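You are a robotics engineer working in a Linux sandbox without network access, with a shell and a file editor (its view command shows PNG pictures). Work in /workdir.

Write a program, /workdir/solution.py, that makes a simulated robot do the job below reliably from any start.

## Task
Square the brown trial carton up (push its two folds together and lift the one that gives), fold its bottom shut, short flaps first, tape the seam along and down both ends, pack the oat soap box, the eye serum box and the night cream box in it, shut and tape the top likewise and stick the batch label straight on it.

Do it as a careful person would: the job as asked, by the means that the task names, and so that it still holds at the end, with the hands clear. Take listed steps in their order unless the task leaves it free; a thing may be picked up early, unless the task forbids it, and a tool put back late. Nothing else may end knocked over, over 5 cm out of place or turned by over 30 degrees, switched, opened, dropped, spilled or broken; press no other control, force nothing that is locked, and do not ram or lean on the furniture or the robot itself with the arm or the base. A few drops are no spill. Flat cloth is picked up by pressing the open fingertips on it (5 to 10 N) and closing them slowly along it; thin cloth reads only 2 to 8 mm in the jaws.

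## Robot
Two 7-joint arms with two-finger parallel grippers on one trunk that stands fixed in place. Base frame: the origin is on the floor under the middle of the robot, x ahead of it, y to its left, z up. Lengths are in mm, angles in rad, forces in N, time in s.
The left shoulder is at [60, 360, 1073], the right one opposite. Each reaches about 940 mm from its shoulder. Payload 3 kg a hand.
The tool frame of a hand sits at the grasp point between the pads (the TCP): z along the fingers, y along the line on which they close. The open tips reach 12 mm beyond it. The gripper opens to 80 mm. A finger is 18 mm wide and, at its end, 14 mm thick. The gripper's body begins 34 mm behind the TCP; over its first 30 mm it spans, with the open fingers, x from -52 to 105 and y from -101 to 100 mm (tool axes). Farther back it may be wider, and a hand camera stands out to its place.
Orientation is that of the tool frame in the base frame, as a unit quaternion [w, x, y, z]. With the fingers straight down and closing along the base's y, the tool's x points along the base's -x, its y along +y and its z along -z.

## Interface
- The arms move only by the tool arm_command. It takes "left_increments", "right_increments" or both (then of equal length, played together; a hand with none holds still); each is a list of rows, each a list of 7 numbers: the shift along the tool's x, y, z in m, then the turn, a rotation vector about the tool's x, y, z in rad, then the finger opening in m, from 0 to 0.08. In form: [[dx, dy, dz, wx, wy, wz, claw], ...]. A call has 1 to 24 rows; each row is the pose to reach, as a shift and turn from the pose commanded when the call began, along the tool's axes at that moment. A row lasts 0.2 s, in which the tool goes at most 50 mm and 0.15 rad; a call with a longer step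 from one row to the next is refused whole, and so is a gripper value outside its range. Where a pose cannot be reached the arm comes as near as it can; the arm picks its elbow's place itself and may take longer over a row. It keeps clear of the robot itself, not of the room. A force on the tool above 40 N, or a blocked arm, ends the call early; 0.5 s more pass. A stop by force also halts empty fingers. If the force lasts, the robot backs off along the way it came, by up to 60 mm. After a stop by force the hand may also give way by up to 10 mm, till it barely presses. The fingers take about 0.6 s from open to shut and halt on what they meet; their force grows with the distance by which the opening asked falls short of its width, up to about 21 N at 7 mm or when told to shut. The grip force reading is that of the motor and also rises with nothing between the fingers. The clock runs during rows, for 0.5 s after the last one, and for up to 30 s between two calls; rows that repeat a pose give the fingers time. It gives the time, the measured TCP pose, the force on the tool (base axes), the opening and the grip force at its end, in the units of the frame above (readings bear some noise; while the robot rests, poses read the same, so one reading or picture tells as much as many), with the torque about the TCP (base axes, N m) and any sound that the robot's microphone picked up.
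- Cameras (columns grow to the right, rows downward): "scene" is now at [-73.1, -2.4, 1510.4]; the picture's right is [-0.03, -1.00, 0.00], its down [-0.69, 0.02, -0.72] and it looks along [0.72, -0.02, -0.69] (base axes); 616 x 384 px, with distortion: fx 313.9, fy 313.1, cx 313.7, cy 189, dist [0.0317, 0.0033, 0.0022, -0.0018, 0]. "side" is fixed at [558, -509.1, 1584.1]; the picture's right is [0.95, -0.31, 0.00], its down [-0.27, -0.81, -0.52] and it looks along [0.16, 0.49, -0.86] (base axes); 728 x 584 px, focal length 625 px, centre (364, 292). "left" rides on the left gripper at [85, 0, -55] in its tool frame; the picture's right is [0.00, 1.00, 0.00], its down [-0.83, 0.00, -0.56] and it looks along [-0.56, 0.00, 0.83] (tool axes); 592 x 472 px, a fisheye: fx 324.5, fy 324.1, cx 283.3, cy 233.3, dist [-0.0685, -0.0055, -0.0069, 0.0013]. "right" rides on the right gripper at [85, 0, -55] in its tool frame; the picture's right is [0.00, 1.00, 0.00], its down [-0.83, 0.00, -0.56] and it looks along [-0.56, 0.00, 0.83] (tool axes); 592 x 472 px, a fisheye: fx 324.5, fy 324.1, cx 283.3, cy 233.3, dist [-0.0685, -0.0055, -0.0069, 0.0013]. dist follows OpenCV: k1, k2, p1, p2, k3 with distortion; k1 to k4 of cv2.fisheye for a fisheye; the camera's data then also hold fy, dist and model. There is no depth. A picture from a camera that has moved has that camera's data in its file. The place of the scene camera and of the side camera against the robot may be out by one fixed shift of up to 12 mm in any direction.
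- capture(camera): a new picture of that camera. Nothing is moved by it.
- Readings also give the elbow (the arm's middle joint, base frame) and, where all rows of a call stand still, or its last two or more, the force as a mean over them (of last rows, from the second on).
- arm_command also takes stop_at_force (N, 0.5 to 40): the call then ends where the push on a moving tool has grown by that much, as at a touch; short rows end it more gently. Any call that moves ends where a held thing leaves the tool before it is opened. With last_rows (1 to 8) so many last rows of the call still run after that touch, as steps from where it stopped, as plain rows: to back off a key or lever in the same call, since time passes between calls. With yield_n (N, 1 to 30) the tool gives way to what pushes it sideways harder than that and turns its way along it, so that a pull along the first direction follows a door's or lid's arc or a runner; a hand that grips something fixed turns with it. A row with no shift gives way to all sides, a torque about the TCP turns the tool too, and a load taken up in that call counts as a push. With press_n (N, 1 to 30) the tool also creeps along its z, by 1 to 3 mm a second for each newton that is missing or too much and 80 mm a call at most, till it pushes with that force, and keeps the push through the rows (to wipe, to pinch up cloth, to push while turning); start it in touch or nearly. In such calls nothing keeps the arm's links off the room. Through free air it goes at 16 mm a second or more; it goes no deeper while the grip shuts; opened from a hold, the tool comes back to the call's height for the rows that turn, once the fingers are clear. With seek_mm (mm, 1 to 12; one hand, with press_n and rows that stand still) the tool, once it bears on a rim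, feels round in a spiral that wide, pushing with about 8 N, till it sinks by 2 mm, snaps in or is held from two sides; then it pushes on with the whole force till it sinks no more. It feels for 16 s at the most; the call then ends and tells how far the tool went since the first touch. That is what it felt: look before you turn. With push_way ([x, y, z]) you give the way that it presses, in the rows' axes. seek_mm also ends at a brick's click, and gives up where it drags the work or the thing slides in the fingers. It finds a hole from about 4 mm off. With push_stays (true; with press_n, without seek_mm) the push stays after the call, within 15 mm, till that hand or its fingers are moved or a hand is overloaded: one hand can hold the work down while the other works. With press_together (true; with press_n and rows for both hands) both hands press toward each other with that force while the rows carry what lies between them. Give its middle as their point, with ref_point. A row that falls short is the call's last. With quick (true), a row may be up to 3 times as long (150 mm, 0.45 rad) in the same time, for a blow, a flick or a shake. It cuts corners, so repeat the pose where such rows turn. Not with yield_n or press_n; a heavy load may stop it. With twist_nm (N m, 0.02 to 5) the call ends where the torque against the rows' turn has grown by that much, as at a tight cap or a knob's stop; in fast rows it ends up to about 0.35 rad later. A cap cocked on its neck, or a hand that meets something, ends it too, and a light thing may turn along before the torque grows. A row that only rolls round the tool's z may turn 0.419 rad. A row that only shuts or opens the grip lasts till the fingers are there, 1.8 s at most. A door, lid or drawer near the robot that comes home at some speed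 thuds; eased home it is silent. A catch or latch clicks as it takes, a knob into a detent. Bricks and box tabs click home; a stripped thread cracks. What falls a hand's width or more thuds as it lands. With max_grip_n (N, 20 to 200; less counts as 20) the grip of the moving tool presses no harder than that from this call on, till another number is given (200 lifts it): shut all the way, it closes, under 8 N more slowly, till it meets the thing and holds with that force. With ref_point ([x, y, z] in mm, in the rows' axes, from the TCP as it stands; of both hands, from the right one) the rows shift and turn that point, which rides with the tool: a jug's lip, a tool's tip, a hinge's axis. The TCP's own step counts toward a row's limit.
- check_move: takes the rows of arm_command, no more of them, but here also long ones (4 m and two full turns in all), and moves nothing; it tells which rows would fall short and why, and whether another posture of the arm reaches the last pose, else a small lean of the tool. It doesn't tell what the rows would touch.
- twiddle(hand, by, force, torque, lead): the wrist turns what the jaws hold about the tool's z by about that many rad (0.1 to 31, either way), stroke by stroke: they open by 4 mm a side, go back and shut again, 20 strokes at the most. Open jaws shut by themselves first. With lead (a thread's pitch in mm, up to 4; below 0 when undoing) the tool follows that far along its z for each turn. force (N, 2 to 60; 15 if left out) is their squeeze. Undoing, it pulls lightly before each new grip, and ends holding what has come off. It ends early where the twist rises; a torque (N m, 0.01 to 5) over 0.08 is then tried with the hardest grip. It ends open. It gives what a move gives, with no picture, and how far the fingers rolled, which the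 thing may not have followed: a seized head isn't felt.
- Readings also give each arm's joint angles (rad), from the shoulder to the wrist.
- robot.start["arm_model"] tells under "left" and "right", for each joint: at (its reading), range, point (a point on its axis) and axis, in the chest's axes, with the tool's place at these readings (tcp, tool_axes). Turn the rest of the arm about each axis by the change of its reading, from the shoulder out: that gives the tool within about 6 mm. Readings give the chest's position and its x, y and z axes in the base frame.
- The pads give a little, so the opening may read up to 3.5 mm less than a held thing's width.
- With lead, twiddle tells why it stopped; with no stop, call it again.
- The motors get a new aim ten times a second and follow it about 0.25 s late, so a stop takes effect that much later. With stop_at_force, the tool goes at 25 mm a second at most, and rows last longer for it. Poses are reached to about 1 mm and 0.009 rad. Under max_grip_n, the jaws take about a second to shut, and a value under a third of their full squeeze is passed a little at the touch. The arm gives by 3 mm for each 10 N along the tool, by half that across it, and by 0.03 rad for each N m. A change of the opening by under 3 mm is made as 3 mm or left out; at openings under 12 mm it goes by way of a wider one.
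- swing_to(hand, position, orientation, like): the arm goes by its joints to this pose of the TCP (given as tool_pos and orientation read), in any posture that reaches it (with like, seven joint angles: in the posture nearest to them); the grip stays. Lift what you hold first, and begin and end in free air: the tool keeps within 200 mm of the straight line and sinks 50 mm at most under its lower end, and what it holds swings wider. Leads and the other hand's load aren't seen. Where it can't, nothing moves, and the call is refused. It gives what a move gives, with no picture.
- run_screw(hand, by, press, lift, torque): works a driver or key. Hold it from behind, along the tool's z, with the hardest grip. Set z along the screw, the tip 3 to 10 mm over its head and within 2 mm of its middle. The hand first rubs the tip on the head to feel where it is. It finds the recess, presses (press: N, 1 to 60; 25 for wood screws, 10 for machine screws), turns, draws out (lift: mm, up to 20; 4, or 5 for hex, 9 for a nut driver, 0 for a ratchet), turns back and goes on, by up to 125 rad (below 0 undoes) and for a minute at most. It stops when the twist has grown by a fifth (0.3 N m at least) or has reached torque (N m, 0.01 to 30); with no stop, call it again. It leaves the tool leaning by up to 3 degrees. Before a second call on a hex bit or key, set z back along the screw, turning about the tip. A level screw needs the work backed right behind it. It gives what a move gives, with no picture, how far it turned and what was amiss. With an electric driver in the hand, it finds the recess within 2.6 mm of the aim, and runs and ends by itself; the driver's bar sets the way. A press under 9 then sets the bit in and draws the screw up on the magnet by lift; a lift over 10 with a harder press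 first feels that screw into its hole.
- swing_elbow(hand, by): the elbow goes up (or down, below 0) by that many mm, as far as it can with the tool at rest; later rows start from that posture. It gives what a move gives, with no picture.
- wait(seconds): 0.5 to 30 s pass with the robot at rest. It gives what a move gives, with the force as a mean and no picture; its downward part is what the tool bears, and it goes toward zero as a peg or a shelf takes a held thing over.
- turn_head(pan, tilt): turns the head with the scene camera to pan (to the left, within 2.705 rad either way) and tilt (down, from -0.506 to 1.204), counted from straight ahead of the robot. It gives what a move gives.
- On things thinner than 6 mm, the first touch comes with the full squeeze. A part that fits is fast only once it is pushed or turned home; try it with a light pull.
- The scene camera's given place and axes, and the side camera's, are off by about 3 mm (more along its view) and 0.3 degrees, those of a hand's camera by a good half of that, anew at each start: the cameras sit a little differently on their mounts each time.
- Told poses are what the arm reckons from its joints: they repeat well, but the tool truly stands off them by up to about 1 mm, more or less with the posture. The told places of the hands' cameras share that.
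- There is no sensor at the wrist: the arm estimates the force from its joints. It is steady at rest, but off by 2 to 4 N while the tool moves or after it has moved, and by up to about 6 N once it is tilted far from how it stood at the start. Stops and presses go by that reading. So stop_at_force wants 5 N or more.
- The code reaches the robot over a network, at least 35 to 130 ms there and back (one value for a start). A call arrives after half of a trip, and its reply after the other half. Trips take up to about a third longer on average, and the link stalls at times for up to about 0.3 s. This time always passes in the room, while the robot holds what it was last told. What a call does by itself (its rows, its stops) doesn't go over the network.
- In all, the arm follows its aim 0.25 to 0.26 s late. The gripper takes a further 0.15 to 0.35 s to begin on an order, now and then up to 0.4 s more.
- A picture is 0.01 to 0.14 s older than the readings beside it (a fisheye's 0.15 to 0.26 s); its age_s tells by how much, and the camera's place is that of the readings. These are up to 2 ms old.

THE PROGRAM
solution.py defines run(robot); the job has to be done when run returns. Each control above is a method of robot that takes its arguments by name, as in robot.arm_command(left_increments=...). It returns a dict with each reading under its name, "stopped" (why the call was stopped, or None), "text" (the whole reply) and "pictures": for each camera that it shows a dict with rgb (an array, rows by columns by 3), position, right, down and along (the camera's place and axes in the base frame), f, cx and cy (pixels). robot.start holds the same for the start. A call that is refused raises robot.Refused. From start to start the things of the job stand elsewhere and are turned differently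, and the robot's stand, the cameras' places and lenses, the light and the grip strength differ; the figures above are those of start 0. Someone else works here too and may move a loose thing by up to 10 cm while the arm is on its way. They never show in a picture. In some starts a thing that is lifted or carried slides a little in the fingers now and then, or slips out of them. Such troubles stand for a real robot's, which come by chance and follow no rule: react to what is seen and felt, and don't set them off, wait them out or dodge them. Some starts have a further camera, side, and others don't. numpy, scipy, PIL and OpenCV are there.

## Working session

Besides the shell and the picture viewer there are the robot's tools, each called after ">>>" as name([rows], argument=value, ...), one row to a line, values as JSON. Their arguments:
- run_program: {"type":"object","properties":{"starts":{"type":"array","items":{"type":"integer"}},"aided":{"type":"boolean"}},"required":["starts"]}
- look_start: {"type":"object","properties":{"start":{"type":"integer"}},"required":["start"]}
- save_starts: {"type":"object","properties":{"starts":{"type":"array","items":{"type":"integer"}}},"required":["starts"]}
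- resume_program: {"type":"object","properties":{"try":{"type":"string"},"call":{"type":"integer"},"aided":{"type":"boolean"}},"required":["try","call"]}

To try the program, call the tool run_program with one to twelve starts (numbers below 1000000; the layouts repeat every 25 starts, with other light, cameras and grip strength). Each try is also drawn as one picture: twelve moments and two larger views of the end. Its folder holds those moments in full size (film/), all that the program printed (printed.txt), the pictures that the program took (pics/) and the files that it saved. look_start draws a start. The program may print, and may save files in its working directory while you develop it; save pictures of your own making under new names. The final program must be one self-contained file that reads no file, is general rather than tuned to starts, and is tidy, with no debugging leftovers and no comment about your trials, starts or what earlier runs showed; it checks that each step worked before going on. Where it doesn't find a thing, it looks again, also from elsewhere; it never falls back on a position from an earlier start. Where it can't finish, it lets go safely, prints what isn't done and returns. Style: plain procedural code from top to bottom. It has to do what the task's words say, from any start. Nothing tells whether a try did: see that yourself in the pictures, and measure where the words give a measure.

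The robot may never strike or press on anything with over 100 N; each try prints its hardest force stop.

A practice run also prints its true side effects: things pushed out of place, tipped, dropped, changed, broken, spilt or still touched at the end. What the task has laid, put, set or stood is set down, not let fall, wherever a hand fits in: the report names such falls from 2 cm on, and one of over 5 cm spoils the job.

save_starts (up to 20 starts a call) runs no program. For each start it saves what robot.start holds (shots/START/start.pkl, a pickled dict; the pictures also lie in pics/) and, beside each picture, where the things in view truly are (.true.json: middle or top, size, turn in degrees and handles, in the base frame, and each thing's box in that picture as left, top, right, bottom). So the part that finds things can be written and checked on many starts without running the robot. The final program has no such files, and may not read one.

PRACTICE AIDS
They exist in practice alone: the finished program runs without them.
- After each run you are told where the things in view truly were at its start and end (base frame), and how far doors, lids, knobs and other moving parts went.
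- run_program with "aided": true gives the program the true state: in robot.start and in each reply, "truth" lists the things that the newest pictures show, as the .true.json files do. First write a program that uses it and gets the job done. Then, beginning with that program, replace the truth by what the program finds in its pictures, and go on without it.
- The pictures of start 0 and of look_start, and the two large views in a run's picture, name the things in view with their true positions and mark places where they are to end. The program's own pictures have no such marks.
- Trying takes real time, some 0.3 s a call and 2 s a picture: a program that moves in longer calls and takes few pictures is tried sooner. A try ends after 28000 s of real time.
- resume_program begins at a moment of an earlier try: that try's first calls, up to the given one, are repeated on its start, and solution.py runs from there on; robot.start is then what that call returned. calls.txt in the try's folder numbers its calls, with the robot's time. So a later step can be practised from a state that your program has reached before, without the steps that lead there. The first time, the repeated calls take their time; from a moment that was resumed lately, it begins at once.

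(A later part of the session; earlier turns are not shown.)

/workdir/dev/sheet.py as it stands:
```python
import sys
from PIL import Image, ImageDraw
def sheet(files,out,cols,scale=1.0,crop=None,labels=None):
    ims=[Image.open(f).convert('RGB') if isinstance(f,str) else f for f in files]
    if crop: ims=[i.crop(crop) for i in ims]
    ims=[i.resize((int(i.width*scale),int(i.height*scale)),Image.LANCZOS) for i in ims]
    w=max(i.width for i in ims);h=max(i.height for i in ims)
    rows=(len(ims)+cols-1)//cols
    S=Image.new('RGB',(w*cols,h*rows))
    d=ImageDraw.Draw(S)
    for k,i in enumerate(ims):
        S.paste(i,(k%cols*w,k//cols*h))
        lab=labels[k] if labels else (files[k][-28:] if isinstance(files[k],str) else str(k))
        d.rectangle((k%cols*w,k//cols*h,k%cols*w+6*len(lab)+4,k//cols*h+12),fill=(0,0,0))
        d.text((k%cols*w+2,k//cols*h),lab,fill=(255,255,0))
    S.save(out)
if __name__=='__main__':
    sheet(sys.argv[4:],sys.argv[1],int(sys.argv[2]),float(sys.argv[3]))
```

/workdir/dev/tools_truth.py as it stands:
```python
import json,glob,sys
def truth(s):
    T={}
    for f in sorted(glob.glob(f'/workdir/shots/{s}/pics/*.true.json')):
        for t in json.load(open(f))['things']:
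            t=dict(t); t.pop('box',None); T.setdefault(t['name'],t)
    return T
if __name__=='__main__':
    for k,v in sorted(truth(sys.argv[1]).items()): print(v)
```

```bash
cd /workdir/src; cat d_erect.py
```

```text
# ---------------------------------------------------------------- squaring the carton

def find_flat(near=None):
    """Looks for the flat carton with the left hand: where it is expected, where the head sees it, elsewhere."""
    for near in [near, "head", *[vec(700, y, TABLE) for y in (250, 50)]]:
        if isinstance(near, str):
            rest("left")
            near = (locate_flat(snapshot("scene")) or [None])[0]
        flat = None if near is None else locate_flat(look_down("left", near + vec(-40, 60, 0), 1060))
        if flat:
            print("    flat", flat); said()  #DEV
            return flat
    raise RuntimeError("the flat carton was not found")


def on_flat(hand, middle, yaw, z):
    """The pose that has a hand's fingertips on its half of the flat carton."""
    out, way = (80, yaw) if hand == "left" else (130, yaw + 180)
    return level(middle + out * heading(way), z), facing(way)


def drag_flat(hands, middle, yaw, goal, goal_yaw):
    """Presses fingertips on the flat carton and draws it over the table. Tells whether they met it."""
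    follow({hand: route(hand, on_flat(hand, middle, yaw, TABLE + 100), 900) for hand in hands}, claw=50)
    follow({hand: [on_flat(hand, middle, yaw, TABLE + 45)] for hand in hands}, step=15)
    met = all(feel(hand, on_flat(hand, middle, yaw, TABLE + 15)[0]) for hand in hands)
    show("flat")  #DEV
    if met:
        low = {hand: S["aim"][hand][0][2] - 4 for hand in hands}
        follow({hand: [on_flat(hand, middle + (goal - middle) * t, yaw + (goal_yaw - yaw) * t, low[hand])
                       for t in np.linspace(0, 1, 6)] for hand in hands}, step=12, turn=0.05)
        show("dragged")  #DEV
    follow({hand: [(level(S["aim"][hand][0], TABLE + 100), S["aim"][hand][1])] for hand in hands}, step=20)
    if "right" in hands:
        rest("right")
    return met


def fetch_carton():
    """Drags the flat carton to where both hands reach its folds."""
    goal = vec(max(700, S["front"] + 134), max(S["edge"] + 338, -120), TABLE)
    middle, yaw = find_flat()
    for k in range(5):
        if abs(middle[0] - goal[0]) < 8 + k and abs(middle[1] - goal[1]) < 14 + k and abs(yaw - 90) < 4 + k:
            S["flat"] = middle, yaw
            return
        if in_reach("right", on_flat("right", middle + 15 * X, yaw, TABLE + 10)):
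            hands, end = HANDS, (goal, 90.0)
        else:
            hands, end = ["left"], (vec(goal[0], min(middle[1] - 50, 140), TABLE), yaw)
        middle, yaw = find_flat(end[0] if drag_flat(hands, middle, yaw, *end) else middle)
    raise RuntimeError("the flat carton could not be drawn into place")


def squeeze(way, inward, up, newtons, step):
    """Moves the right hand while it pushes along a way."""
    p, r = S["aim"]["right"]
    follow({"right": [(p + inward * way + up * UP, r)] * (1 if up else 8)}, step=step, press_n=newtons,
           push_way=[float(v) for v in r.T @ way])


def on_right_wall(angle):
    """The pose in which the right fingertips bear the right wall at an angle."""
    corner, yaw, _ = S["tube"]
    r, out = facing(yaw + 180, max(0.0, angle - 90) / 2), -heading(yaw)
    wall = out * cos(angle) + UP * sin(angle)
    return corner + LENGTH * out + WIDTH * wall - 14 * (UP if angle < 90 else wall) - r @ vec(-9, 0, TIP), r


def on_left_fold(angle):
    """The pose in which the left fingertips back the left fold and the hand leans clear of the rising wall."""
    corner, yaw, _ = S["tube"]
    tilt = np.clip(angle - 38, 0, 25)
    r, high = facing(yaw, tilt), 18 * sin(tilt) + 1.5
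    return corner + high * (UP - heading(yaw) * cos(angle) / sin(angle)) - r @ vec(-9, 0, TIP), r


def pop_open():
    """Pushes the two folds together and lifts the right one, which gives."""
    middle, yaw = S["flat"]
    way = heading(yaw)

    def apart():
        return (measured("left")[0] - measured("right")[0]) @ way
    outside = [(level(middle + (FLAT / 2 + 24) * heading(side), TABLE + 40), facing(side)) for side in (yaw, yaw + 180)]
    travel_both([(p + 60 * UP, r) for p, r in outside], 900, claw=44)
    both([outside], step=15)
    for hand, (p, _) in zip(HANDS, outside):
        need(feel(hand, level(p, TABLE + 5), 5) and measured(hand)[0][2] < TABLE + 17, "no room beside the carton")
    show("table")  #DEV
    (left, r), (right, s) = S["aim"]["left"], S["aim"]["right"]
    both([((left - 21 * way + 0.5 * UP, r), (right + 15 * way + 2.5 * UP, s))], step=4)
    show("in")  #DEV
    for newtons in (14, 28):
        squeeze(way, 0, 0, newtons, 2)
    show("pressed"); peek()  #DEV
    need(abs(apart() - FLAT - 18) < 12, "the folds are not between the hands")
    for stage in ((0, 26, 28, 2), (4, 26, 28, 2), (8, 21, 12, 3), (8, 21, 12, 3)):
        squeeze(way, *stage)
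        show("lift"); peek()  #DEV
    need(apart() < FLAT - 4, "the carton did not open")
    S["tube"] = middle + ((measured("left")[0] - middle) @ way - 11) * way, yaw, 25.0
    both([(on_left_fold(angle), on_right_wall(angle)) for angle in range(44, 67, 4)], step=8)
    pause(4)
    show("held"); peek()  #DEV
    follow({"right": [on_right_wall(angle) for angle in range(60, 15, -5)]}, step=12)
    show("let"); peek()  #DEV
    shift("right", -15 * way)
    shift("left", 25 * way + 10 * UP, step=10)
    print("    tube", S["tube"]); peek()  #DEV


def bend_square():
    """Holds the carton by its lowest flap and bends the walls past upright, so that they spring back square."""
    corner, yaw, angle = S["tube"]
    near, r = heading(yaw + 90), facing(yaw + 90, 56)
    hold = by_tip(corner + (WALL / 2 + FLAP - 14) * near - 110 * heading(yaw) + 22 * UP, r)[0]
    travel("left", (hold + 50 * near + 30 * UP, r), 920, claw=0)
    follow({"left": [(hold + 25 * near, r), (hold, r)]}, step=10)
    need(feel("left", hold - 22 * UP), "the lowest flap was not met")
    shift("left", -9 * UP, step=3)
    show("flap", "left"); peek()  #DEV
    follow({"right": [on_right_wall(a) for a in np.arange(angle - 5, 126, 5)]}, step=8)
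    show("125"); peek()  #DEV
    idle = force("right")
    for most in range(128, 146, 2):
        follow({"right": [on_right_wall(most)]}, step=4)
        show(f"{most}", "right")  #DEV
        if np.linalg.norm(force("right") - idle) > 7:
            break
    peek()  #DEV
    pause(10)
    follow({"right": [on_right_wall(a) for a in np.arange(most, 74, -5)]}, step=15)
    S["tube"] = corner, yaw, 90.0
    peek("let")  #DEV
    follow({"left": [(hold, r), (hold + 50 * near + 10 * UP, r)]}, step=10)
    shift("right", 80 * UP - 30 * heading(yaw))
    peek("free")  #DEV


def tube_shows():
    """Looks down on the opened carton and its right wall, and notes its place and the angle of its end walls."""
    corner, yaw, angle = S["tube"]
    middle = corner - (LENGTH + WIDTH * cos(angle)) / 2 * heading(yaw)
    rest("left")
    for eye in (level(middle - 200 * heading(yaw), 1300), level(middle - 240 * heading(yaw), 1340)):
        found = fit_carton(look_from("right", eye), lying_tube, (*middle[:2], yaw, angle))
        if found is not None:
            middle, yaw, angle = vec(*found[:2], TABLE), *found[2:]
            S["tube"] = middle + (LENGTH + WIDTH * cos(angle) + 2) / 2 * heading(yaw), yaw, angle
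            S["carton"] = middle, yaw
            return True
    return False


def square_carton():
    if not ("tube" in S and tube_shows() and S["tube"][2] > 15):
        fetch_carton()
        pop_open()
    bend_square()
    need(tube_shows() and abs(S["tube"][2] - 90) < 10, "the carton does not stay square")


# ---------------------------------------------------------------- turning and placing the carton

def clasping(pinch, yaw, roll, half):
    """The poses in which the open fingertips of the two hands are on the end walls."""
    axis = heading(yaw)
    down = turned(axis, roll) @ -UP
    slant = 14 * min(1.0, 1.42 * cos(roll))
    return [by_tip(pinch + side * axis * (half + 9 * sin(slant)),
                   axes(down * sin(slant) - side * axis * cos(slant), -down)) for side in (1, -1)]


def span():
    """Half the distance between the fingertips of the two hands."""
    left, right = [p + TIP * r[:, 2] for p, r in map(measured, HANDS)]
    return np.linalg.norm(left - right) / 2


def tumble(middle, yaw, offset, roll, goal):
    """Takes the carton by its end walls and gives it a quarter turn, its top going away from the robot.

    middle and goal are the middle of its walls before and after; the hands take it at an offset from there.
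    """
    pinch, end = middle + turned(UP, yaw - 90) @ offset, goal + turned(Y, 90) @ offset
    travel_both(clasping(pinch + 50 * UP, yaw, roll, 150), 1060, claw=50)
    both([clasping(pinch, yaw, roll, 135)], step=15)
    both([clasping(pinch, yaw, roll, 109.5)], step=5)
    half = span() - 9 * abs(S["aim"]["left"][1][:, 2] @ turned(heading(yaw), roll) @ UP)
    show(f"clasp {half:.1f}")  #DEV
    need(111 < half < 116, "the carton is not between the hands")
    half -= 3.6
    both([clasping(pinch + 20 * UP, yaw, roll, half)], step=8)
    both([clasping(pinch + (end - pinch) * t + UP * (20 + 55 * sin(180 * t)), yaw + (90 - yaw) * t, roll + 90 * t, half)
          for t in np.linspace(0.1, 1, 10)], step=12, turn=0.08)
    show("turned"); peek()  #DEV
    both([clasping(end, 90, roll + 90, half)], step=5)
    show("down")  #DEV
    both([clasping(end, 90, roll + 90, 135)], step=8)
    both([clasping(end + 60 * UP, 90, roll + 90, 150), clasping(level(end, 1060), 90, 0, 200)])


def carton_shows(corners, *more):
    """Looks down on the carton with the right hand, and notes its place if it has the shape of corners()."""
    middle, yaw = S["carton"]
    for eye in (level(middle, 1300), level(middle - 60 * Y, 1330)):
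        found = fit_carton(look_from("right", eye), lambda x, y, yaw: corners(x, y, yaw, *more), (*middle[:2], yaw))
        if found is not None:
            S["carton"] = vec(*found[:2], TABLE), found[2]
            return True
    return False


def find_carton(hinge, long=0.0, short=0.0):
    need(carton_shows(standing_carton, hinge, long, short), "the carton does not stand as it should")


def quarter_turn(before, after, height, offset, roll, goal):
    """Turns the carton from the shape before to the shape after.

    The hands set it down more exactly than the camera sees it, so the difference corrects later pictures.
    """
    for _ in range(3):
        try:
            tumble(level(S["carton"][0], height), S["carton"][1], offset, roll, goal)
            S["carton"] = level(goal, TABLE), 90.0
        except RuntimeError:
            stand_back()
        rest("left")
        if carton_shows(*after):
            error = S["carton"][0] - level(goal, TABLE)
            if np.linalg.norm(error) < 7:
                S["camera error"] = S["camera error"] + error / 2 @ S["aim"]["right"][1]
                S["carton"] = S["carton"][0] - error / 2, S["carton"][1]
            return
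        need(carton_shows(*before), "the carton has fallen out of the hands")
    raise RuntimeError("the carton could not be turned")


def turn_bottom_up():
    goal = vec(705, S["carton"][0][1], BOTTOM_UP - 52)
    quarter_turn((lying_tube, 90), (standing_carton, BOTTOM_UP), TABLE + 78.5, vec(-20, 0, 40), -35, goal)


def turn_upright():
    place = open_place(360, 360)
    quarter_turn((standing_carton, BOTTOM_UP, 90, 90), (lying_carton,), BOTTOM_UP - 51.5, vec(-40, 0, 10), -35,
                 level(place, TABLE + 78.5))
    quarter_turn((lying_carton,), (standing_carton, UPRIGHT), TABLE + 78.5, vec(-25, 0, 40), -65,
                 level(place, UPRIGHT - 51.5))


def work_place():
    return vec(np.clip(S["front"] + 100, 655, 697), 55, TABLE)


def open_place(least=380, most=520):
    """Where the carton has room for a hand at each end, between the parked boxes and the label feeder."""
    return vec(705, S["edge"] + np.clip(-S["edge"], least + 15, most + 15), TABLE)


def slide_by_flap(goal, yaw, top):
    """Takes the carton by its upright near flap and slides it to a place and azimuth."""
    def on_flap(middle, way, z):
        return level(middle + heading(way + 90) * WIDTH / 2, z), facing(way + 180)
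    middle, way = S["carton"]
    travel("right", on_flap(middle, way, top + 30), top + 80, claw=44)
    need(not feel("right", on_flap(middle, way, top - 7)[0]), "the flap was not where it seemed")
    move("right", claw=0)
    show("flap", "right")  #DEV
    need(gap("right") > 0.7, "the flap was missed")
    follow({"right": [on_flap(middle + (goal - middle) * t, way + (yaw - way) * t, top - 6.5)
                      for t in np.linspace(0.1, 1, 10)]}, step=10, turn=0.06)
    move("right", claw=44)
    shift("right", 50 * UP, step=20)
    S["carton"] = goal, yaw


# ---------------------------------------------------------------- the flaps

def bring_to_work(hinge):
    """Slides the open carton to where both hands reach all its flaps, with the seam slantwise."""
    for _ in range(4):
        find_carton(hinge)
        middle, yaw = S["carton"]
        if np.linalg.norm(middle - work_place()) < 9 and abs(yaw - 36) < 3:
            return
        slide_by_flap(work_place(), 36.0, hinge + FLAP)
    raise RuntimeError("the carton could not be slid into place")


def facing_tips(turn, out, z, carton=None):
    """Poses with the two hands' fingertips opposite each other, out from the carton's middle.

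    With turn 0 they are on the line of the seam, with turn 90 across it. The wrists lean apart where the hands
    are close, and together where the far one would be out of reach.
    """
    middle, yaw = carton or S["carton"]
    tilt = np.interp(out, (46, 58, 87, 132, 152), (12, 10, 3, -4, -12))
    return [by_tip(level(middle + heading(way) * out, z), facing(way, tilt)) for way in (yaw + turn, yaw + turn + 180)]


def slide_shut_carton(hinge):
    """Takes the shut carton between the fingers of both hands and slides it to the open, with the seam along y."""
    find_carton(hinge, 90, 90)
    (middle, way), goal, yaw, top = S["carton"], open_place(), 90.0, hinge + 1
    rest(*HANDS, posture=ELBOW_OUT)
    travel_both(facing_tips(0, END + 24, top + 40), top + 100, claw=70)
    both([facing_tips(0, END + 24, top - 26)], step=12)
    both([facing_tips(0, END + 7, top - 26)], step=5)
    show("vice"); peek()  #DEV
    both([facing_tips(0, END + 7, top - 26, (middle + (goal - middle) * t, way + (yaw - way) * t))
          for t in np.linspace(0.1, 1, 10)], step=10, turn=0.06)
    S["carton"] = goal, yaw
    show("slid"); peek()  #DEV
    both([facing_tips(0, END + 24, top - 26), facing_tips(0, END + 24, top + 70)], step=15)
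    rest(*HANDS)
    find_carton(hinge, 90, 90)
    need(np.linalg.norm(S["carton"][0] - goal) < 20 and abs(S["carton"][1] - yaw) < 5, "the carton did not slide along")


def spread_long_flaps(hinge):
    rest(*HANDS, posture=ELBOW_OUT)
    travel_both(facing_tips(90, 100, hinge + 110), hinge + 140, claw=0)
    both([facing_tips(90, 58, hinge + 100), facing_tips(90, 58, hinge + 55)], step=15)
    both([facing_tips(90, 66 + 55 * sin(bend), hinge + 2 + 55 * cos(bend)) for bend in range(0, 81, 10)], step=10)
    pause(2)
    both([facing_tips(90, 110, hinge + 110)])
    peek("spread")  #DEV
    rest(*HANDS)
    find_carton(hinge, SPREAD)


def fold_short_flaps(hinge):
    """Bends the short flaps far into the carton, so that they spring back level."""
    low = hinge - 4
    rest(*HANDS, posture=ELBOW_OUT)
    travel_both(facing_tips(0, 132, hinge + 100), hinge + 140, claw=0)
    both([facing_tips(0, 130, low + 50)], step=15)
    both([facing_tips(0, 121 - 50 * sin(bend), low + 2 + 50 * cos(bend)) for bend in range(0, 91, 10)], step=10)
    both([facing_tips(0, out, low - deep) for out, deep in ((64, 15), (68, 32), (89, 32))], step=8)
    pause(4)
    show("deep"); peek()  #DEV
    both([facing_tips(0, 64, low - 25), facing_tips(0, 64, low + 40), facing_tips(0, 70, hinge + 100)], step=15)
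    peek("shorts")  #DEV


def fold_long_flaps(hinge):
    both([facing_tips(45, 130, hinge + 100), facing_tips(90, 150, hinge + 90)])
    both([facing_tips(90, 152, hinge + 32)], step=15)
    both([facing_tips(90, 100, hinge + 45), facing_tips(90, 58, hinge + 42)], step=10)
    both([facing_tips(90, 48, hinge + 25), facing_tips(90, 46, hinge + 1)], step=8)
    pause(3)
    show("long"); peek()  #DEV
    both([facing_tips(90, 50, hinge + 70), facing_tips(90, 100, hinge + 130)])
    peek("longs")  #DEV
    rest(*HANDS)
```

```bash
cd /workdir/src; cat e_tape.py f_pack.py g_label.py z_run.py
```

```text
# ---------------------------------------------------------------- the tape gun

def find_left(what, locate, near):
    """Looks for the gun or the label with the left hand: where it is expected, where the head sees it, elsewhere."""
    for near in [near, "head", *[vec(x, S["edge"] + y, TABLE) for y in (1020, 880) for x in (720, 620)]]:
        if isinstance(near, str):
            rest("left")
            near = (locate(snapshot("scene")) or [None])[0]
        found = None if near is None else locate(look_down("left", near, 980))
        if found:
            return found
    raise RuntimeError(f"the {what} was not found")


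def find_label():
    S["label"] = find_left("batch label", locate_label, S.get("label", [None])[0])
    p, yaw = S["label"]
    S["feeder"] = level(p + 14 * heading(yaw), TABLE), yaw, (144, 118, FEEDER_TOP - TABLE)
    return p, yaw


def find_gun():
    S["gun"] = find_left("tape gun", locate_gun, S.get("gun", [None])[0])
    return S["gun"]


def on_handle(gun, z):
    return level(gun[0], z), facing(gun[1] + 180)


def holds_gun():
    return 17 < gap("left") < 27


def drag_gun(goal):
    """Nips the top of the gun's handle, with the hand above the feeder, and draws the gun over the table."""
    travel("left", on_handle(S["gun"], TABLE + 90), 930, claw=38)
    if not feel("left", on_handle(S["gun"], TABLE + 48)[0]):
        move("left", claw=0)
        show("nip", "left")  #DEV
        if holds_gun() and not attempt({"left": [on_handle(goal, TABLE + 48)]}, step=6, turn=0.04):
            S["gun"] = goal
    move("left", claw=38)
    shift("left", 50 * UP, step=20)


def free_place(gun):
    """The nearest place of the gun in which the hand gets down round its handle, clear of the feeder."""
    for _, back, out in sorted((np.hypot(back, out), back, out) for back in range(0, 71, 10) for out in range(0, 111, 10)):
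        place = gun[0] - back * heading(gun[1]) + out * heading(gun[1] + 90), gun[1]
        if (room(hand_points(on_handle(place, TABLE + TIP), 40), [S["feeder"]]) > 14
                and in_reach("left", on_handle((place[0] + 15 * unit(place[0] - shoulder("left")), place[1]), TABLE + TIP))):
            return place
    raise RuntimeError("there is no room for the hand round the tape gun's handle")


def gun_ready():
    """The way from above the table to where the gun waits, upright and clear of the carton."""
    return [(vec(650, 430, 1100), facing(190)), (vec(620, 340, 1150), axes(-Y, UP + 0.5 * X))]


def take_gun():
    """Takes the gun deep in the left hand, with the palm on its handle."""
    find_label()
    for _ in range(6):
        gun = find_gun()
        S.setdefault("gun home", gun)
        grasp = on_handle(gun, TABLE + TIP + 0.6)
        if room(hand_points(grasp, 40), [S["feeder"]]) < 6 or not in_reach("left", grasp):
            drag_gun(free_place(gun))
            continue
        travel("left", on_handle(gun, TABLE + 90), 930, claw=40)
        if not feel("left", grasp[0] + 6 * UP):
            attempt({"left": [grasp]}, step=1.2)
            show("deep", "left")  #DEV
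            for claw in (28, 19, 0):
                attempt({"left": [S["aim"]["left"]]}, claw=claw)
            if holds_gun() and not attempt({"left": [on_handle(gun, TABLE + 40)]}, step=6) and holds_gun():
                show("gun up", "left"); gun_in_hand()  #DEV
                S["held"]["left"] = "gun"
                return follow({"left": [on_handle(gun, 900), *gun_ready()]}, turn=0.1)
        move("left", claw=40)
        move("left", *on_handle(gun, TABLE + 100), step=20)
    raise RuntimeError("the tape gun could not be picked up")


def lay_gun_down():
    follow({"left": [*gun_ready()[::-1], on_handle(S["gun"], 900), on_handle(S["gun"], TABLE + 100)]}, turn=0.1)
    follow({"left": [on_handle(S["gun"], TABLE + 35)]}, step=12)
    attempt({"left": [on_handle(S["gun"], TABLE + TIP + 1.5)]}, step=2)
    move("left", claw=40)
    S["held"]["left"] = None
    shift("left", 90 * UP, step=20)


def return_gun():
    """Draws the gun back to where it lay at first."""
    home = S["gun home"]
    for _ in range(4):
        p, yaw = find_gun()
        if np.linalg.norm(p - home[0]) < 20 and abs(wrap(yaw - home[1])) < 8:
            return
        drag_gun((home[0] + 6 * heading(home[1] + 90), home[1]))
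    raise RuntimeError("the tape gun is not back in its place")


# ---------------------------------------------------------------- taping

def on_carton(along, across, z):
    """A point given along and across the seam, from the carton's middle."""
    middle, yaw = S["carton"]
    return level(middle + along * heading(yaw) + across * heading(yaw + 90), z)


def rolling(along, z, lean, twist=0.0, across=0.0):
    """The pose that has the axle of the gun's roller over the seam and the gun leaning ahead by an angle.

    The hand leans by twist more than the gun, which so is pried round in the jaws and pressed against a wall.
    """
    ahead = heading(S["carton"][1])
    r = axes(np.cross(ahead, UP), ahead * sin(lean) + UP * cos(lean))
    return on_carton(along, across, z) - r @ ROLLER, r @ turned(UP, -SAG * sin(lean) - twist)


def astride(z):
    """The pose that has the open right fingertips on both long flaps, at the near end of the seam."""
    return by_tip(on_carton(-78, 0, z), facing(S["carton"][1] + 180, 8))


def at_the_side(z):
    """The pose that has the right fingertips near the hinge of the right flap, with the hand clear of the gun."""
    return by_tip(on_carton(0, -57, z), facing(S["carton"][1] - 100, 45))


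def roll(*stops, step=5):
    """Takes the roller through stops, each as for rolling(). Returns how often the tape was heard to unwind."""
    S["sounds"] = []
    follow({"left": [rolling(*stop) for stop in stops]}, step=step, turn=0.1)
    roller()  #DEV
    need(15 < gap("left") < 36, "the tape gun left the hand")
    return S["sounds"].count("rip")


def leverage():
    """The moment in N m with which the gun tries to turn in the jaws."""
    return vec(*S["last"]["left_moment"]) @ measured("left")[1][:, 2]


def pry(along, z, lean, moment):
    """Twists the hand till the roller presses on a wall with that moment, or the gun forces the jaws far apart."""
    idle = leverage()
    for twist in np.sign(moment) * np.arange(2, 19, 2):
        roll((along, z, lean, twist))
        if gap("left") > 25.4 or (leverage() - idle) / moment > 1:
            break
    return twist


def roll_to_far_end(top, low):
    """Rolls on at the height low, then down the far wall, where the blade cuts. Tells whether the tape took."""
    stuck = roll((END - 6, low - 3, 41), step=7) > 1
    roll((END + 20, low, 48), (END + 20, top - 18, 54))
    twist = pry(END + 13, top - 18, 54, 0.8)
    stuck &= roll((END + 13, top - LEG, 54, twist), step=4) > 0
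    peek()  #DEV
    for lean in (42, 38, 34, 30):
        roll((END + 13, top - LEG, lean, twist))
        if "snap" in S["sounds"]:
            break
    roll((END + 25, top - LEG, lean), (END + 30, top - LEG + 10, 35), (END + 30, top + 60, 35), step=12)
    gun_in_hand()  #DEV
    return stuck


def tack_flaps(top):
    """Holds the long flaps down and tapes the far half of the seam, so that they stay shut by themselves.

    Returns the height at which the roller presses on the seam.
    """
    travel("right", astride(top + 90), top + 150, claw=70)
    follow({"right": [astride(top + 60), astride(top - 10)]}, step=8)
    show("hold", "right"); peek()  #DEV
    follow({"left": [rolling(40, top + 110, 45, across=120), rolling(25, top + 50, 45)]}, turn=0.1)
    roll((25, top + 18, 45), step=10)
    low = next((top + 6 - 3 * k for k in range(6) if roll((25 + 2 * k, top + 8 - 3 * k, 45), step=4)), None)
    need(low is not None, "the tape does not take")
    roll_to_far_end(top, low)
    follow({"right": [astride(top + 50)]}, step=15)
    peek("tacked")  #DEV
    return low


def tape_seam(top, low):
    """Runs one strip up the near wall, along the seam and down the far wall. Tells whether it took all the way."""
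    travel("right", at_the_side(top + 50), top + 70, claw=0)
    follow({"right": [at_the_side(top - 5)]}, step=8)
    show("side", "right"); peek()  #DEV
    roll((0, top + 60, 10), (-END - 28, top + 50, 10), step=40)
    roll((-END - 24, top - LEG, 15), step=15)
    twist = pry(-END - 13, top - LEG, 15, -1.15)
    stuck = roll((-END - 13, top - 3, 15, twist), step=4) > 0
    roll((-END - 12, top - 3, 15), (-END - 12, top + 15, 18), (-END + 6, top + 17, 41))
    stuck &= roll((-END + 10, low + 2, 41), (0, low, 41)) > 2
    peek()  #DEV
    stuck &= roll_to_far_end(top, low)
    follow({"right": [at_the_side(top + 50)]}, step=15)
    return stuck


def tape_shut(hinge):
    top = hinge + 1.5
    take_gun()
    find_carton(hinge, FOLDED, 90)
    low = tack_flaps(top)
    need(tape_seam(top, low) or tape_seam(top, low), "the tape does not take all the way")
    lay_gun_down()
    rest(*HANDS)


# ---------------------------------------------------------------- packing

def stowing(name):
    """A grasp with which the hand can follow a box down into the carton, or None."""
    p, yaw, size = S["boxes"][name]
    _, out, reach, tilt, _ = STOWED[name]
    for way in sorted(wrap(yaw + np.arange(0, 360, 90 if size[0] == size[1] else 180)), key=abs):
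        pose = p + UP * (size[2] + 1) - heading(way) * (out - reach), facing(way, tilt)
        if can_take("right", pose) and can_take("right", drawn_back(pose, 110)) and clearance(name, pose) > 2:
            return (pose,)
    return None


def stow(name):
    """Carries the box in the right hand into the carton and sets it down."""
    side, _, reach, tilt, floor = STOWED[name]
    size = S["boxes"][name][2]
    p, r = on_carton(0, side * reach, floor + size[2] + 1), facing(S["carton"][1] + side * 90, tilt)
    travel("right", (level(p, 975), r), 975, step=30)
    move("right", p + 30 * UP, step=14)
    show("over", "right")  #DEV
    feel("right", p)
    show("set", "right")  #DEV
    need(measured("right")[0][2] < p[2] + 14, f"the {name} does not go down into the carton")
    move("right", claw=size[1] + 16)
    S["held"]["right"] = None
    del S["boxes"][name]
    move("right", level(p, 975), step=20)


def pack(name):
    for _ in range(4):
        find_carton(UPRIGHT, SPREAD)
        if take_box(name, stowing):
            return stow(name)
        find_box(name)
        if stowing(name) is None:
            park_box(name)
    raise RuntimeError(f"the {name} could not be picked up")


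# ---------------------------------------------------------------- the label

def pointing(p, way, pitch):
    """The pose that has the fingers one above the other, pointing toward an azimuth and down by pitch."""
    return p, axes(heading(way) * cos(pitch) - UP * sin(pitch), heading(way - 90))


def take_label():
    """Pinches the label's free end and peels it off the feeder."""
    p, yaw = find_label()
    p, yaw = locate_label(look_from("left", level(p, 1050))) or (p, yaw)

    def at(back, up):
        return pointing(p - (53 + back) * heading(yaw) + up * UP, yaw, 35)
    travel("left", at(40, 60), 930, claw=24)
    follow({"left": [at(25, 10)]}, step=15)
    follow({"left": [at(10, 6), at(0, 1)]}, step=4)
    show("label", "left"); peek("", "left")  #DEV
    move("left", *at(0, 7), claw=0)
    show("shut", "left")  #DEV
    follow({"left": [at(2, 14), at(6, 24), at(11, 48), at(16, 78)]}, step=4)
    follow({"left": [at(16, 150)]}, step=12)
    show("up", "left"); peek(); print(true("batch label"))  #DEV


def dab(along, across, top, tilt=0.0):
    """Presses the right fingertips on the top of the carton."""
    p, r = by_tip(on_carton(along, across, top + 9 * sin(tilt)), facing(S["carton"][1] + 180, tilt))
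    move("right", p + 12 * UP, r, step=20)
    feel("right", p - 8 * UP, 7)
    show("dab", "right")  #DEV


def stick_label(top):
    """Rolls the label down on the far long flap, from its hanging end on, and presses it on."""
    def at(lift, up=0.0):
        return pointing(on_carton(-33 + 76 * cos(lift), LABEL_OUT, top + 24 + 76 * sin(lift) + up), S["carton"][1] + 180, 45)
    travel("left", at(53, 30), 975, step=25, turn=0.08)
    pause(1.5)
    peek(); print(true("batch label"))  #DEV
    follow({"left": [at(lift) for lift in range(53, -1, -4)] + [at(0)]}, step=4)
    show("laid", "left"); peek(); print(true("batch label"))  #DEV
    travel("right", by_tip(on_carton(-75, LABEL_OUT, top + 40), facing(S["carton"][1] + 180, 25)), 930, claw=36)
    dab(-38, LABEL_OUT, top, 25)
    peek(); print(true("batch label"))  #DEV
    move("left", claw=12)
    follow({"left": [drawn_back(S["aim"]["left"], 35)]}, step=4)
    show("off", "left"); peek(); print(true("batch label"))  #DEV
    follow({"left": [drawn_back(S["aim"]["left"], 100)]})
    rest("left")
    peek(); print(true("batch label"))  #DEV
    for along in (0, 22, 46):
        shift("right", 20 * UP)
        dab(along, LABEL_OUT, top)
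    shift("right", 60 * UP)
    peek(); print(true("batch label"))  #DEV


# ---------------------------------------------------------------- the job

def begin(robot):
    S.update(robot=robot, last=robot.start, chest=vec(*robot.start["chest position"]), sounds=[], boxes={}, clear=940.0)
    S.update({"camera error": np.zeros(3), "held": dict.fromkeys(HANDS)})
    S["aim"] = {hand: measured(hand) for hand in HANDS}
    S["claw"] = {hand: gap(hand) for hand in HANDS}


def stand_back():
    """Lets go of the carton, puts back what the hands carry and takes them out of the way."""
    for hand in HANDS:
        p, r = S["aim"][hand]
        if not S["held"][hand]:
            attempt({hand: [(p, r)]}, claw=max(S["claw"][hand], 16))
        p = p - 25 * r[:, 2] * (r[2, 2] > -0.5 and not S["held"][hand])
        attempt({hand: [(p, r), (level(p, max(p[2] + 70, 1010)), r)]}, step=15)
    if S["held"]["left"] == "gun":
        lay_gun_down()
    if S["held"]["right"]:
        name, (p, r) = S["held"]["right"]
        travel("right", (p + 40 * UP, r), 975, step=25)
        feel("right", p)
        release_box(name)
    rest(*HANDS)


def persist(step, *values):
    """Does a step; where it fails, the hands stand back and it is begun again, three times in all."""
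    for tries_left in (2, 1, 0):
        try:
            return step(*values)
        except (RuntimeError, S["robot"].Refused) as trouble:
            print("    TROUBLE", step.__name__, trouble)  #DEV
            if not tries_left or STRICT:
                raise
            stand_back()


def steps():
    def flaps(end, hinge):
        return [(f"fold the {end}'s short flaps", fold_short_flaps, hinge),
                (f"fold the {end}'s long flaps", fold_long_flaps, hinge),
                (f"tape the {end}", tape_shut, hinge),
                ("slide the carton clear", slide_shut_carton, hinge)]

    def opened(hinge):
        return [("bring the carton within reach", bring_to_work, hinge), ("spread its long flaps", spread_long_flaps, hinge)]
    return [("find the table", survey), ("set the boxes aside", park_boxes), ("square the carton", square_carton),
            ("turn it bottom up", turn_bottom_up), *opened(BOTTOM_UP), *flaps("bottom", BOTTOM_UP),
            ("turn it upright", turn_upright), *opened(UPRIGHT), *[(f"pack the {name}", pack, name) for name in STOWED],
            *flaps("top", UPRIGHT), ("take the label", take_label), ("stick the label on", stick_label, UPRIGHT + 1.5),
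            ("put the tape gun back", return_gun), ("take the hands clear", rest, *HANDS)]


def run(robot):
    begin(robot)
    go_on(0)


def go_on(first, last=99):
    for k, (what, step, *values) in list(enumerate(steps()))[first:last]:
        mark(f"s{k}"); print(f"STEP {k} {what} @{D['n']} t={S['last']['time_s']:.0f}")  #DEV
        persist(step, *values)
STRICT = True  #DEV
```

```bash
cd /workdir/src; cat overlay.py mk.py off.py arms.py trace.txt
```

```text
# ================= DEV OVERLAY =================
import pickle, base64, copy, zlib, traceback, time as _time, sys as _sys
np.set_printoptions(precision=1, suppress=True, linewidth=200)
D = {"n": 0, "marks": [], "T": {}, "depth": 0}
class Proxy:
    def __init__(self, robot): self._r = robot; self.start = robot.start; self.Refused = robot.Refused
    def __getattr__(self, name):
        f = getattr(self._r, name)
        def call(**k):
            r = f(**k)
            D["n"] += 1
            if name == "capture":
                T = r.get("truth") or []
                if isinstance(T, dict): T = T["things"]
                D["new"] = {t["name"].replace("brown trial carton", "").strip() or "C": t for t in T}
                D["T"].update(D["new"])
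                D.setdefault("truths", []).append((D["n"], k["camera"], D["new"]))
            else:
                open("joints.txt", "a").write(f"{D['n']} {name} " + " | ".join(f"{np.array(r[h + '_tool_pos'])} {np.round(np.degrees(r[h + '_joint angles'])).astype(int)} {np.round(r[h + '_elbow']).astype(int)}" for h in HANDS) + "\n")
                for l in r["text"].split("\n"):
                    if l.startswith("heard") and "rip" not in l: print("   **", D["n"], l[:100])
                if r.get("stopped") and "changed by as much" not in r["stopped"]: print("   !!", D["n"], r["stopped"][:150])
                if "out of reach" in r["text"]: print("   !!", D["n"], [l[:200] for l in r["text"].split("\n") if "out of reach" in l])
            return r
        return call
def mark(name):
    D["marks"].append((name, D["n"], zlib.compress(pickle.dumps({k: v for k, v in S.items() if k not in ("robot", "last")}))))
def traced(name):
    f = globals()[name]
    def g(*a, **k):
        mark(name); print("  " * D["depth"] + f"> {name} @{D['n']} t={S['last']['time_s']:.0f}")
        D["depth"] += 1
        try: return f(*a, **k)
        finally: D["depth"] -= 1
    globals()[name] = g
def show(tag="", hands=HANDS):
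    for h in ([hands] if isinstance(hands, str) else hands):
        p, R = measured(h)
        print(f"    [{tag}] @{D['n']} {h[0]} {p} e{p - S['aim'][h][0]} F{force(h)} g{gap(h)}")
def roller():
    m, yaw = S["carton"]; A = turned(UP, yaw)
    f = lambda pose: (pose[0] + pose[1] @ ROLLER - level(m, 0)) @ A
    p, R = measured('left'); rot = Rotation.from_matrix(S['aim']['left'][1].T @ R).as_rotvec()[2] / 0.03
    print(f"    roller @{D['n']} {f(measured('left'))} e {f(measured('left')) - f(S['aim']['left'])} F {(force('left') @ A)[[0, 2]]} M {vec(*S['last']['left_moment']) @ R[:, 2]:.2f} T {rot:.2f} g{gap('left')} R {(force('right') @ A)[[0, 2]]} {' '.join(S['sounds'])}")
def gun_in_hand():
    S["robot"].capture(camera="scene")
    t = D["new"].get("blue tape gun"); p, R = measured("left")
    print("        gun in hand", t and (vec(*t["centre"]) - p) @ R, t and [(vec(*h) - p) @ R for h in t.get("handles", [])])
def peek(tag="", *cams):
    if not PEEK: return
    for cam in cams or (("side",) if D.get("side") else ("scene",)):
        if cam != "side" or D.get("side"): S["robot"].capture(camera=cam)
    said(tag)
def said(tag=""):
    d = D.get("new", {})
    short = lambda n: "".join(w[0] for w in n.split()[:2])
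    text = " ".join(f"{short(n)}={t['now']:.0f}" for n, t in sorted(d.items()) if "now" in t)
    for a, b in (("left wall", "right wall"),):
        if a in d and b in d:
            p, q = np.array(d[a]["centre"]), np.array(d[b]["centre"]); text += f" | mid {(p + q) / 2} az {azimuth(p - q):.1f}"
    text += "".join(f" | {n} {t.get('centre', t.get('top'))} y{t['yaw']:.0f} t{t.get('tilt')}" for n, t in d.items() if n in ("C", "inside"))
    if d: print(f"    T {tag} @{D['n']}", text)
def true(name):
    t = D.get("new", {}).get(name)
    return t and (t.get("centre"), t.get("yaw"), t.get("tilt"))
for _n in TRACE: 
    if _n in globals(): traced(_n)
_run = run
def run(robot):
    t0 = _time.time()
    out = _sys.stdout; _sys.stdout = open("log.txt", "w", buffering=1)
    robot = Proxy(robot)
    D["side"] = "side" in robot.start.get("pictures", {})
    try:
        if SAVED:
            D["n"], D["side"], blob = pickle.loads(base64.b64decode(SAVED))
            S.update(pickle.loads(zlib.decompress(blob))); S.update(robot=robot, last=robot.start)
            if "left_tool_pos" not in S["last"]: pause(0.5)
        elif CODE: begin(robot)
        if CODE: exec(CODE, globals())
        else: _run(robot)
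    except Exception:
        print("DEV EXC", D["n"], "".join(traceback.format_exc().splitlines(True)[-7:]))
    finally:
        mark("end")
        pickle.dump((D["side"], D["marks"], D.get("truths")), open("state.pkl", "wb"))
        print(f"END @{D['n']} t={S['last'].get('time_s')} real={_time.time() - t0:.0f}")
        _sys.stdout.close(); _sys.stdout = out
        print("".join(l[:200] for l in open("log.txt").readlines()[-2:]))
#!/usr/bin/env python3
"""mk.py final | mk.py dev [CODE] [RUN MARK[#k]] ; env PEEK=0 turns dev pictures off"""
import sys, glob, pickle, base64, re, os, py_compile
parts = sorted(glob.glob('/workdir/src/[a-z]_*.py'))
text = "".join(open(p).read() for p in parts)
if sys.argv[1] == 'final':
    text = "".join(l for l in text.splitlines(True) if not l.rstrip().endswith('#DEV'))
else:
    code = sys.argv[2] if len(sys.argv) > 2 else ""
    saved = None
    if len(sys.argv) > 3:
        folder = glob.glob(f'/workdir/runs/{sys.argv[3]}*')[0]
        side, marks, _ = pickle.load(open(glob.glob(folder + '/**/state.pkl', recursive=True)[0], 'rb'))
        name, _, k = sys.argv[4].partition('#')
        m = [m for m in marks if m[0] == name][int(k or 0)]
        saved = base64.b64encode(pickle.dumps((m[1], side, m[2]))).decode()
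        print("resume", os.path.basename(folder), "call", m[1])
    trace = open('/workdir/src/trace.txt').read().split()
    text += f"\nSAVED = {saved!r}\nCODE = {code!r}\nTRACE = {trace!r}\nPEEK = {os.environ.get('PEEK', '1') == '1'}\n" + open('/workdir/src/overlay.py').read()
open('/workdir/solution.py', 'w').write(text)
py_compile.compile('/workdir/solution.py', doraise=True)
import json,glob,pickle,sys,time
for f in sorted(glob.glob('/workdir/src/[a-z]_*.py')): exec(''.join(l for l in open(f) if not l.rstrip().endswith('#DEV')))
sys.path.insert(0,'/workdir/dev')
from PIL import Image, ImageDraw
from sheet import sheet
from tools_truth import truth
np.set_printoptions(precision=1, suppress=True, linewidth=200)
S['chest']=vec(0,0,1073)
def load(path):
    path=path.replace('.png','')
    p=json.load(open(path+'.json'))
    for k in ('position','right','down','along','dist'):
        if k in p: p[k]=np.array(p[k],float)
    p['rgb']=np.array(Image.open(path+'.png').convert('RGB'))
    return with_grey(p)
def pics(run,cam=''):
    return [x for x in sorted(glob.glob(f'/workdir/runs/{run}*/pics/*{cam}.png'),key=lambda x:int(x.split('/')[-1].split('_')[0])) if '/000_' not in x]
def drawn(picture,view,masks=(),k=1):
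    rgb=colours_at(picture,view['points'])[0].copy(); rgb[~view['seen']]//=2
    rgb=cv2.resize(rgb,None,fx=k,fy=k)
    for m,c in zip(masks,((0,255,0),(255,0,255),(0,255,255))):
        cv2.drawContours(rgb,cv2.findContours((cv2.resize(m.astype(np.float32),None,fx=k,fy=k)>0.5).astype(np.uint8),cv2.RETR_LIST,cv2.CHAIN_APPROX_NONE)[0],-1,c,1)
    return Image.fromarray(rgb)
def tile(ims,cols,out='/tmp/a.png'):
    w,h=max(i.width for i in ims),max(i.height for i in ims)
    im=Image.new('RGB',(w*cols,h*((len(ims)+cols-1)//cols)))
    for i,a in enumerate(ims): im.paste(a,(w*(i%cols),h*(i//cols)))
    im.save(out)
def shots(run,cam):
    """(picture, truth) of a run's own captures with one camera, for runs from scratch"""
    T=[(n,d) for n,c,d in pickle.load(open(glob.glob(f'/workdir/runs/{run}*/state.pkl')[0],'rb'))[2] if c==cam]
    P=pics(run,cam); assert len(P)==len(T),(len(P),len(T))
    for f,(n,d) in zip(P,T): yield n,load(f),d
exec(open('/workdir/src/off.py').read())
exec(open('/workdir/dev/kin.py').read())
S['model']=pickle.load(open('/workdir/shots/0/start.pkl','rb'))['arm_model']
def spheres(hand,q):
    p,r,pts,ways=forward(hand,q)
    W=pts[5]; f=unit(W-pts[3]); inward=ways[5]*(-1 if hand=='left' else 1); z=r[:,2]; F=p-207*z
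    return [('plate',W+85*inward,50),('fore',W-120*f+75*inward,42),('fore2',W-250*f,60),('W',W,55),('F',F,55),('top',F-45*z,48),('fl',F+75*z,46),('elbow',pts[3],75)]
def arm_gap(ql,qr):
    return min((round(np.linalg.norm(a[1]-b[1])-a[2]-b[2]),a[0],b[0]) for a in spheres('left',ql) for b in spheres('right',qr))
def track(hand,q,poses):
    """follows poses with least joint motion; returns the joint path or the index that fails"""
    out=[]; at=forward(hand,q)[:2]
    for k,goal in enumerate(poses):
        n=int(max(1,np.linalg.norm(goal[0]-at[0])/25,Rotation.from_matrix(at[1].T@goal[1]).magnitude()/0.1))
        for i in range(n):
            q2=inverse(hand,*blend(at,goal,(i+1)/n),q)
            if q2 is None: return out+[None]
            q=q2
        at=goal; out.append(q)
    return out
def swivel(hand,q,deg):
    p,r,pts,ways=forward(hand,q)
    def ang(q):
        pts=forward(hand,q)[2]; ax=unit(pts[5]-pts[0]); e=pts[3]-pts[0]; e-=ax*(e@ax); up=unit(UP-ax*ax[2]); out=np.cross(up,ax)*(1 if hand=='left' else -1)
        return np.degrees(np.arctan2(e@out,e@up))
    if deg is None: return ang(q)
    q=np.array(q,float)
    for _ in range(400):
        if abs(ang(q)-deg)<0.7: break
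        h,_,pts,ways=forward(hand,q); J=np.vstack([np.cross(ways,h-pts).T/300,ways.T]); n=np.linalg.svd(J)[2][-1]*0.02
        c=[inverse(hand,p,r,q+s*n) for s in (1,-1)]; c=[x for x in c if x is not None]
        if not c: break
        q=min(c,key=lambda x:abs(ang(x)-deg))
    return q
deg=lambda q: None if q is None else np.round(np.degrees(q)).astype(int)
REST={h:(vec(520,430 if h=='left' else -430,1080),facing(180)) for h in HANDS}
def rest_q(hand,sw): return swivel(hand,inverse(hand,*REST[hand],np.radians([-8,-14,0,133,0,61,-9])),sw)
def go(hand,q,pose,height):
    S['aim']={hand:forward(hand,q)[:2]}
    return track(hand,q,route(hand,pose,height))[-1]

from scipy.spatial import cKDTree
GUN=np.vstack([lattice(-23,106,-11,11,-34,0),lattice(-190,-20,-35,20,8,13),lattice(-200,-176,-45,-20,-45,10)]+[vec(-84+55*cos(a),25.5+55*sin(a),z)[None] for a in range(0,360,15) for z in (-41,-15,8)])
def clouds(hand,q,opening,gun=False):
    p,r=forward(hand,q)[:2]; pts=hand_points((p,r),opening)
    return np.vstack([pts,p+GUN@r.T]) if gun else pts
def full_gap(ql,qr,ol=22,orr=80,gun=True):
    a,b=clouds('left',ql,ol,gun),clouds('right',qr,orr)
    d=cKDTree(a).query(b)[0].min()
    e=min((np.linalg.norm(a-c,axis=1).min()-r,n) for n,c,r in spheres('right',qr)); f=min((np.linalg.norm(b-c,axis=1).min()-r,n) for n,c,r in spheres('left',ql))
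    return round(d),(round(e[0]),e[1]),(round(f[0]),f[1]),arm_gap(ql,qr)
HOME={h:inverse(h,*REST[h],ELBOW_OUT) for h in HANDS}
fetch_carton pop_open bend_square tumble slide_by_flap take_gun tack_flaps tape_seam lay_gun_down take_box stow
```

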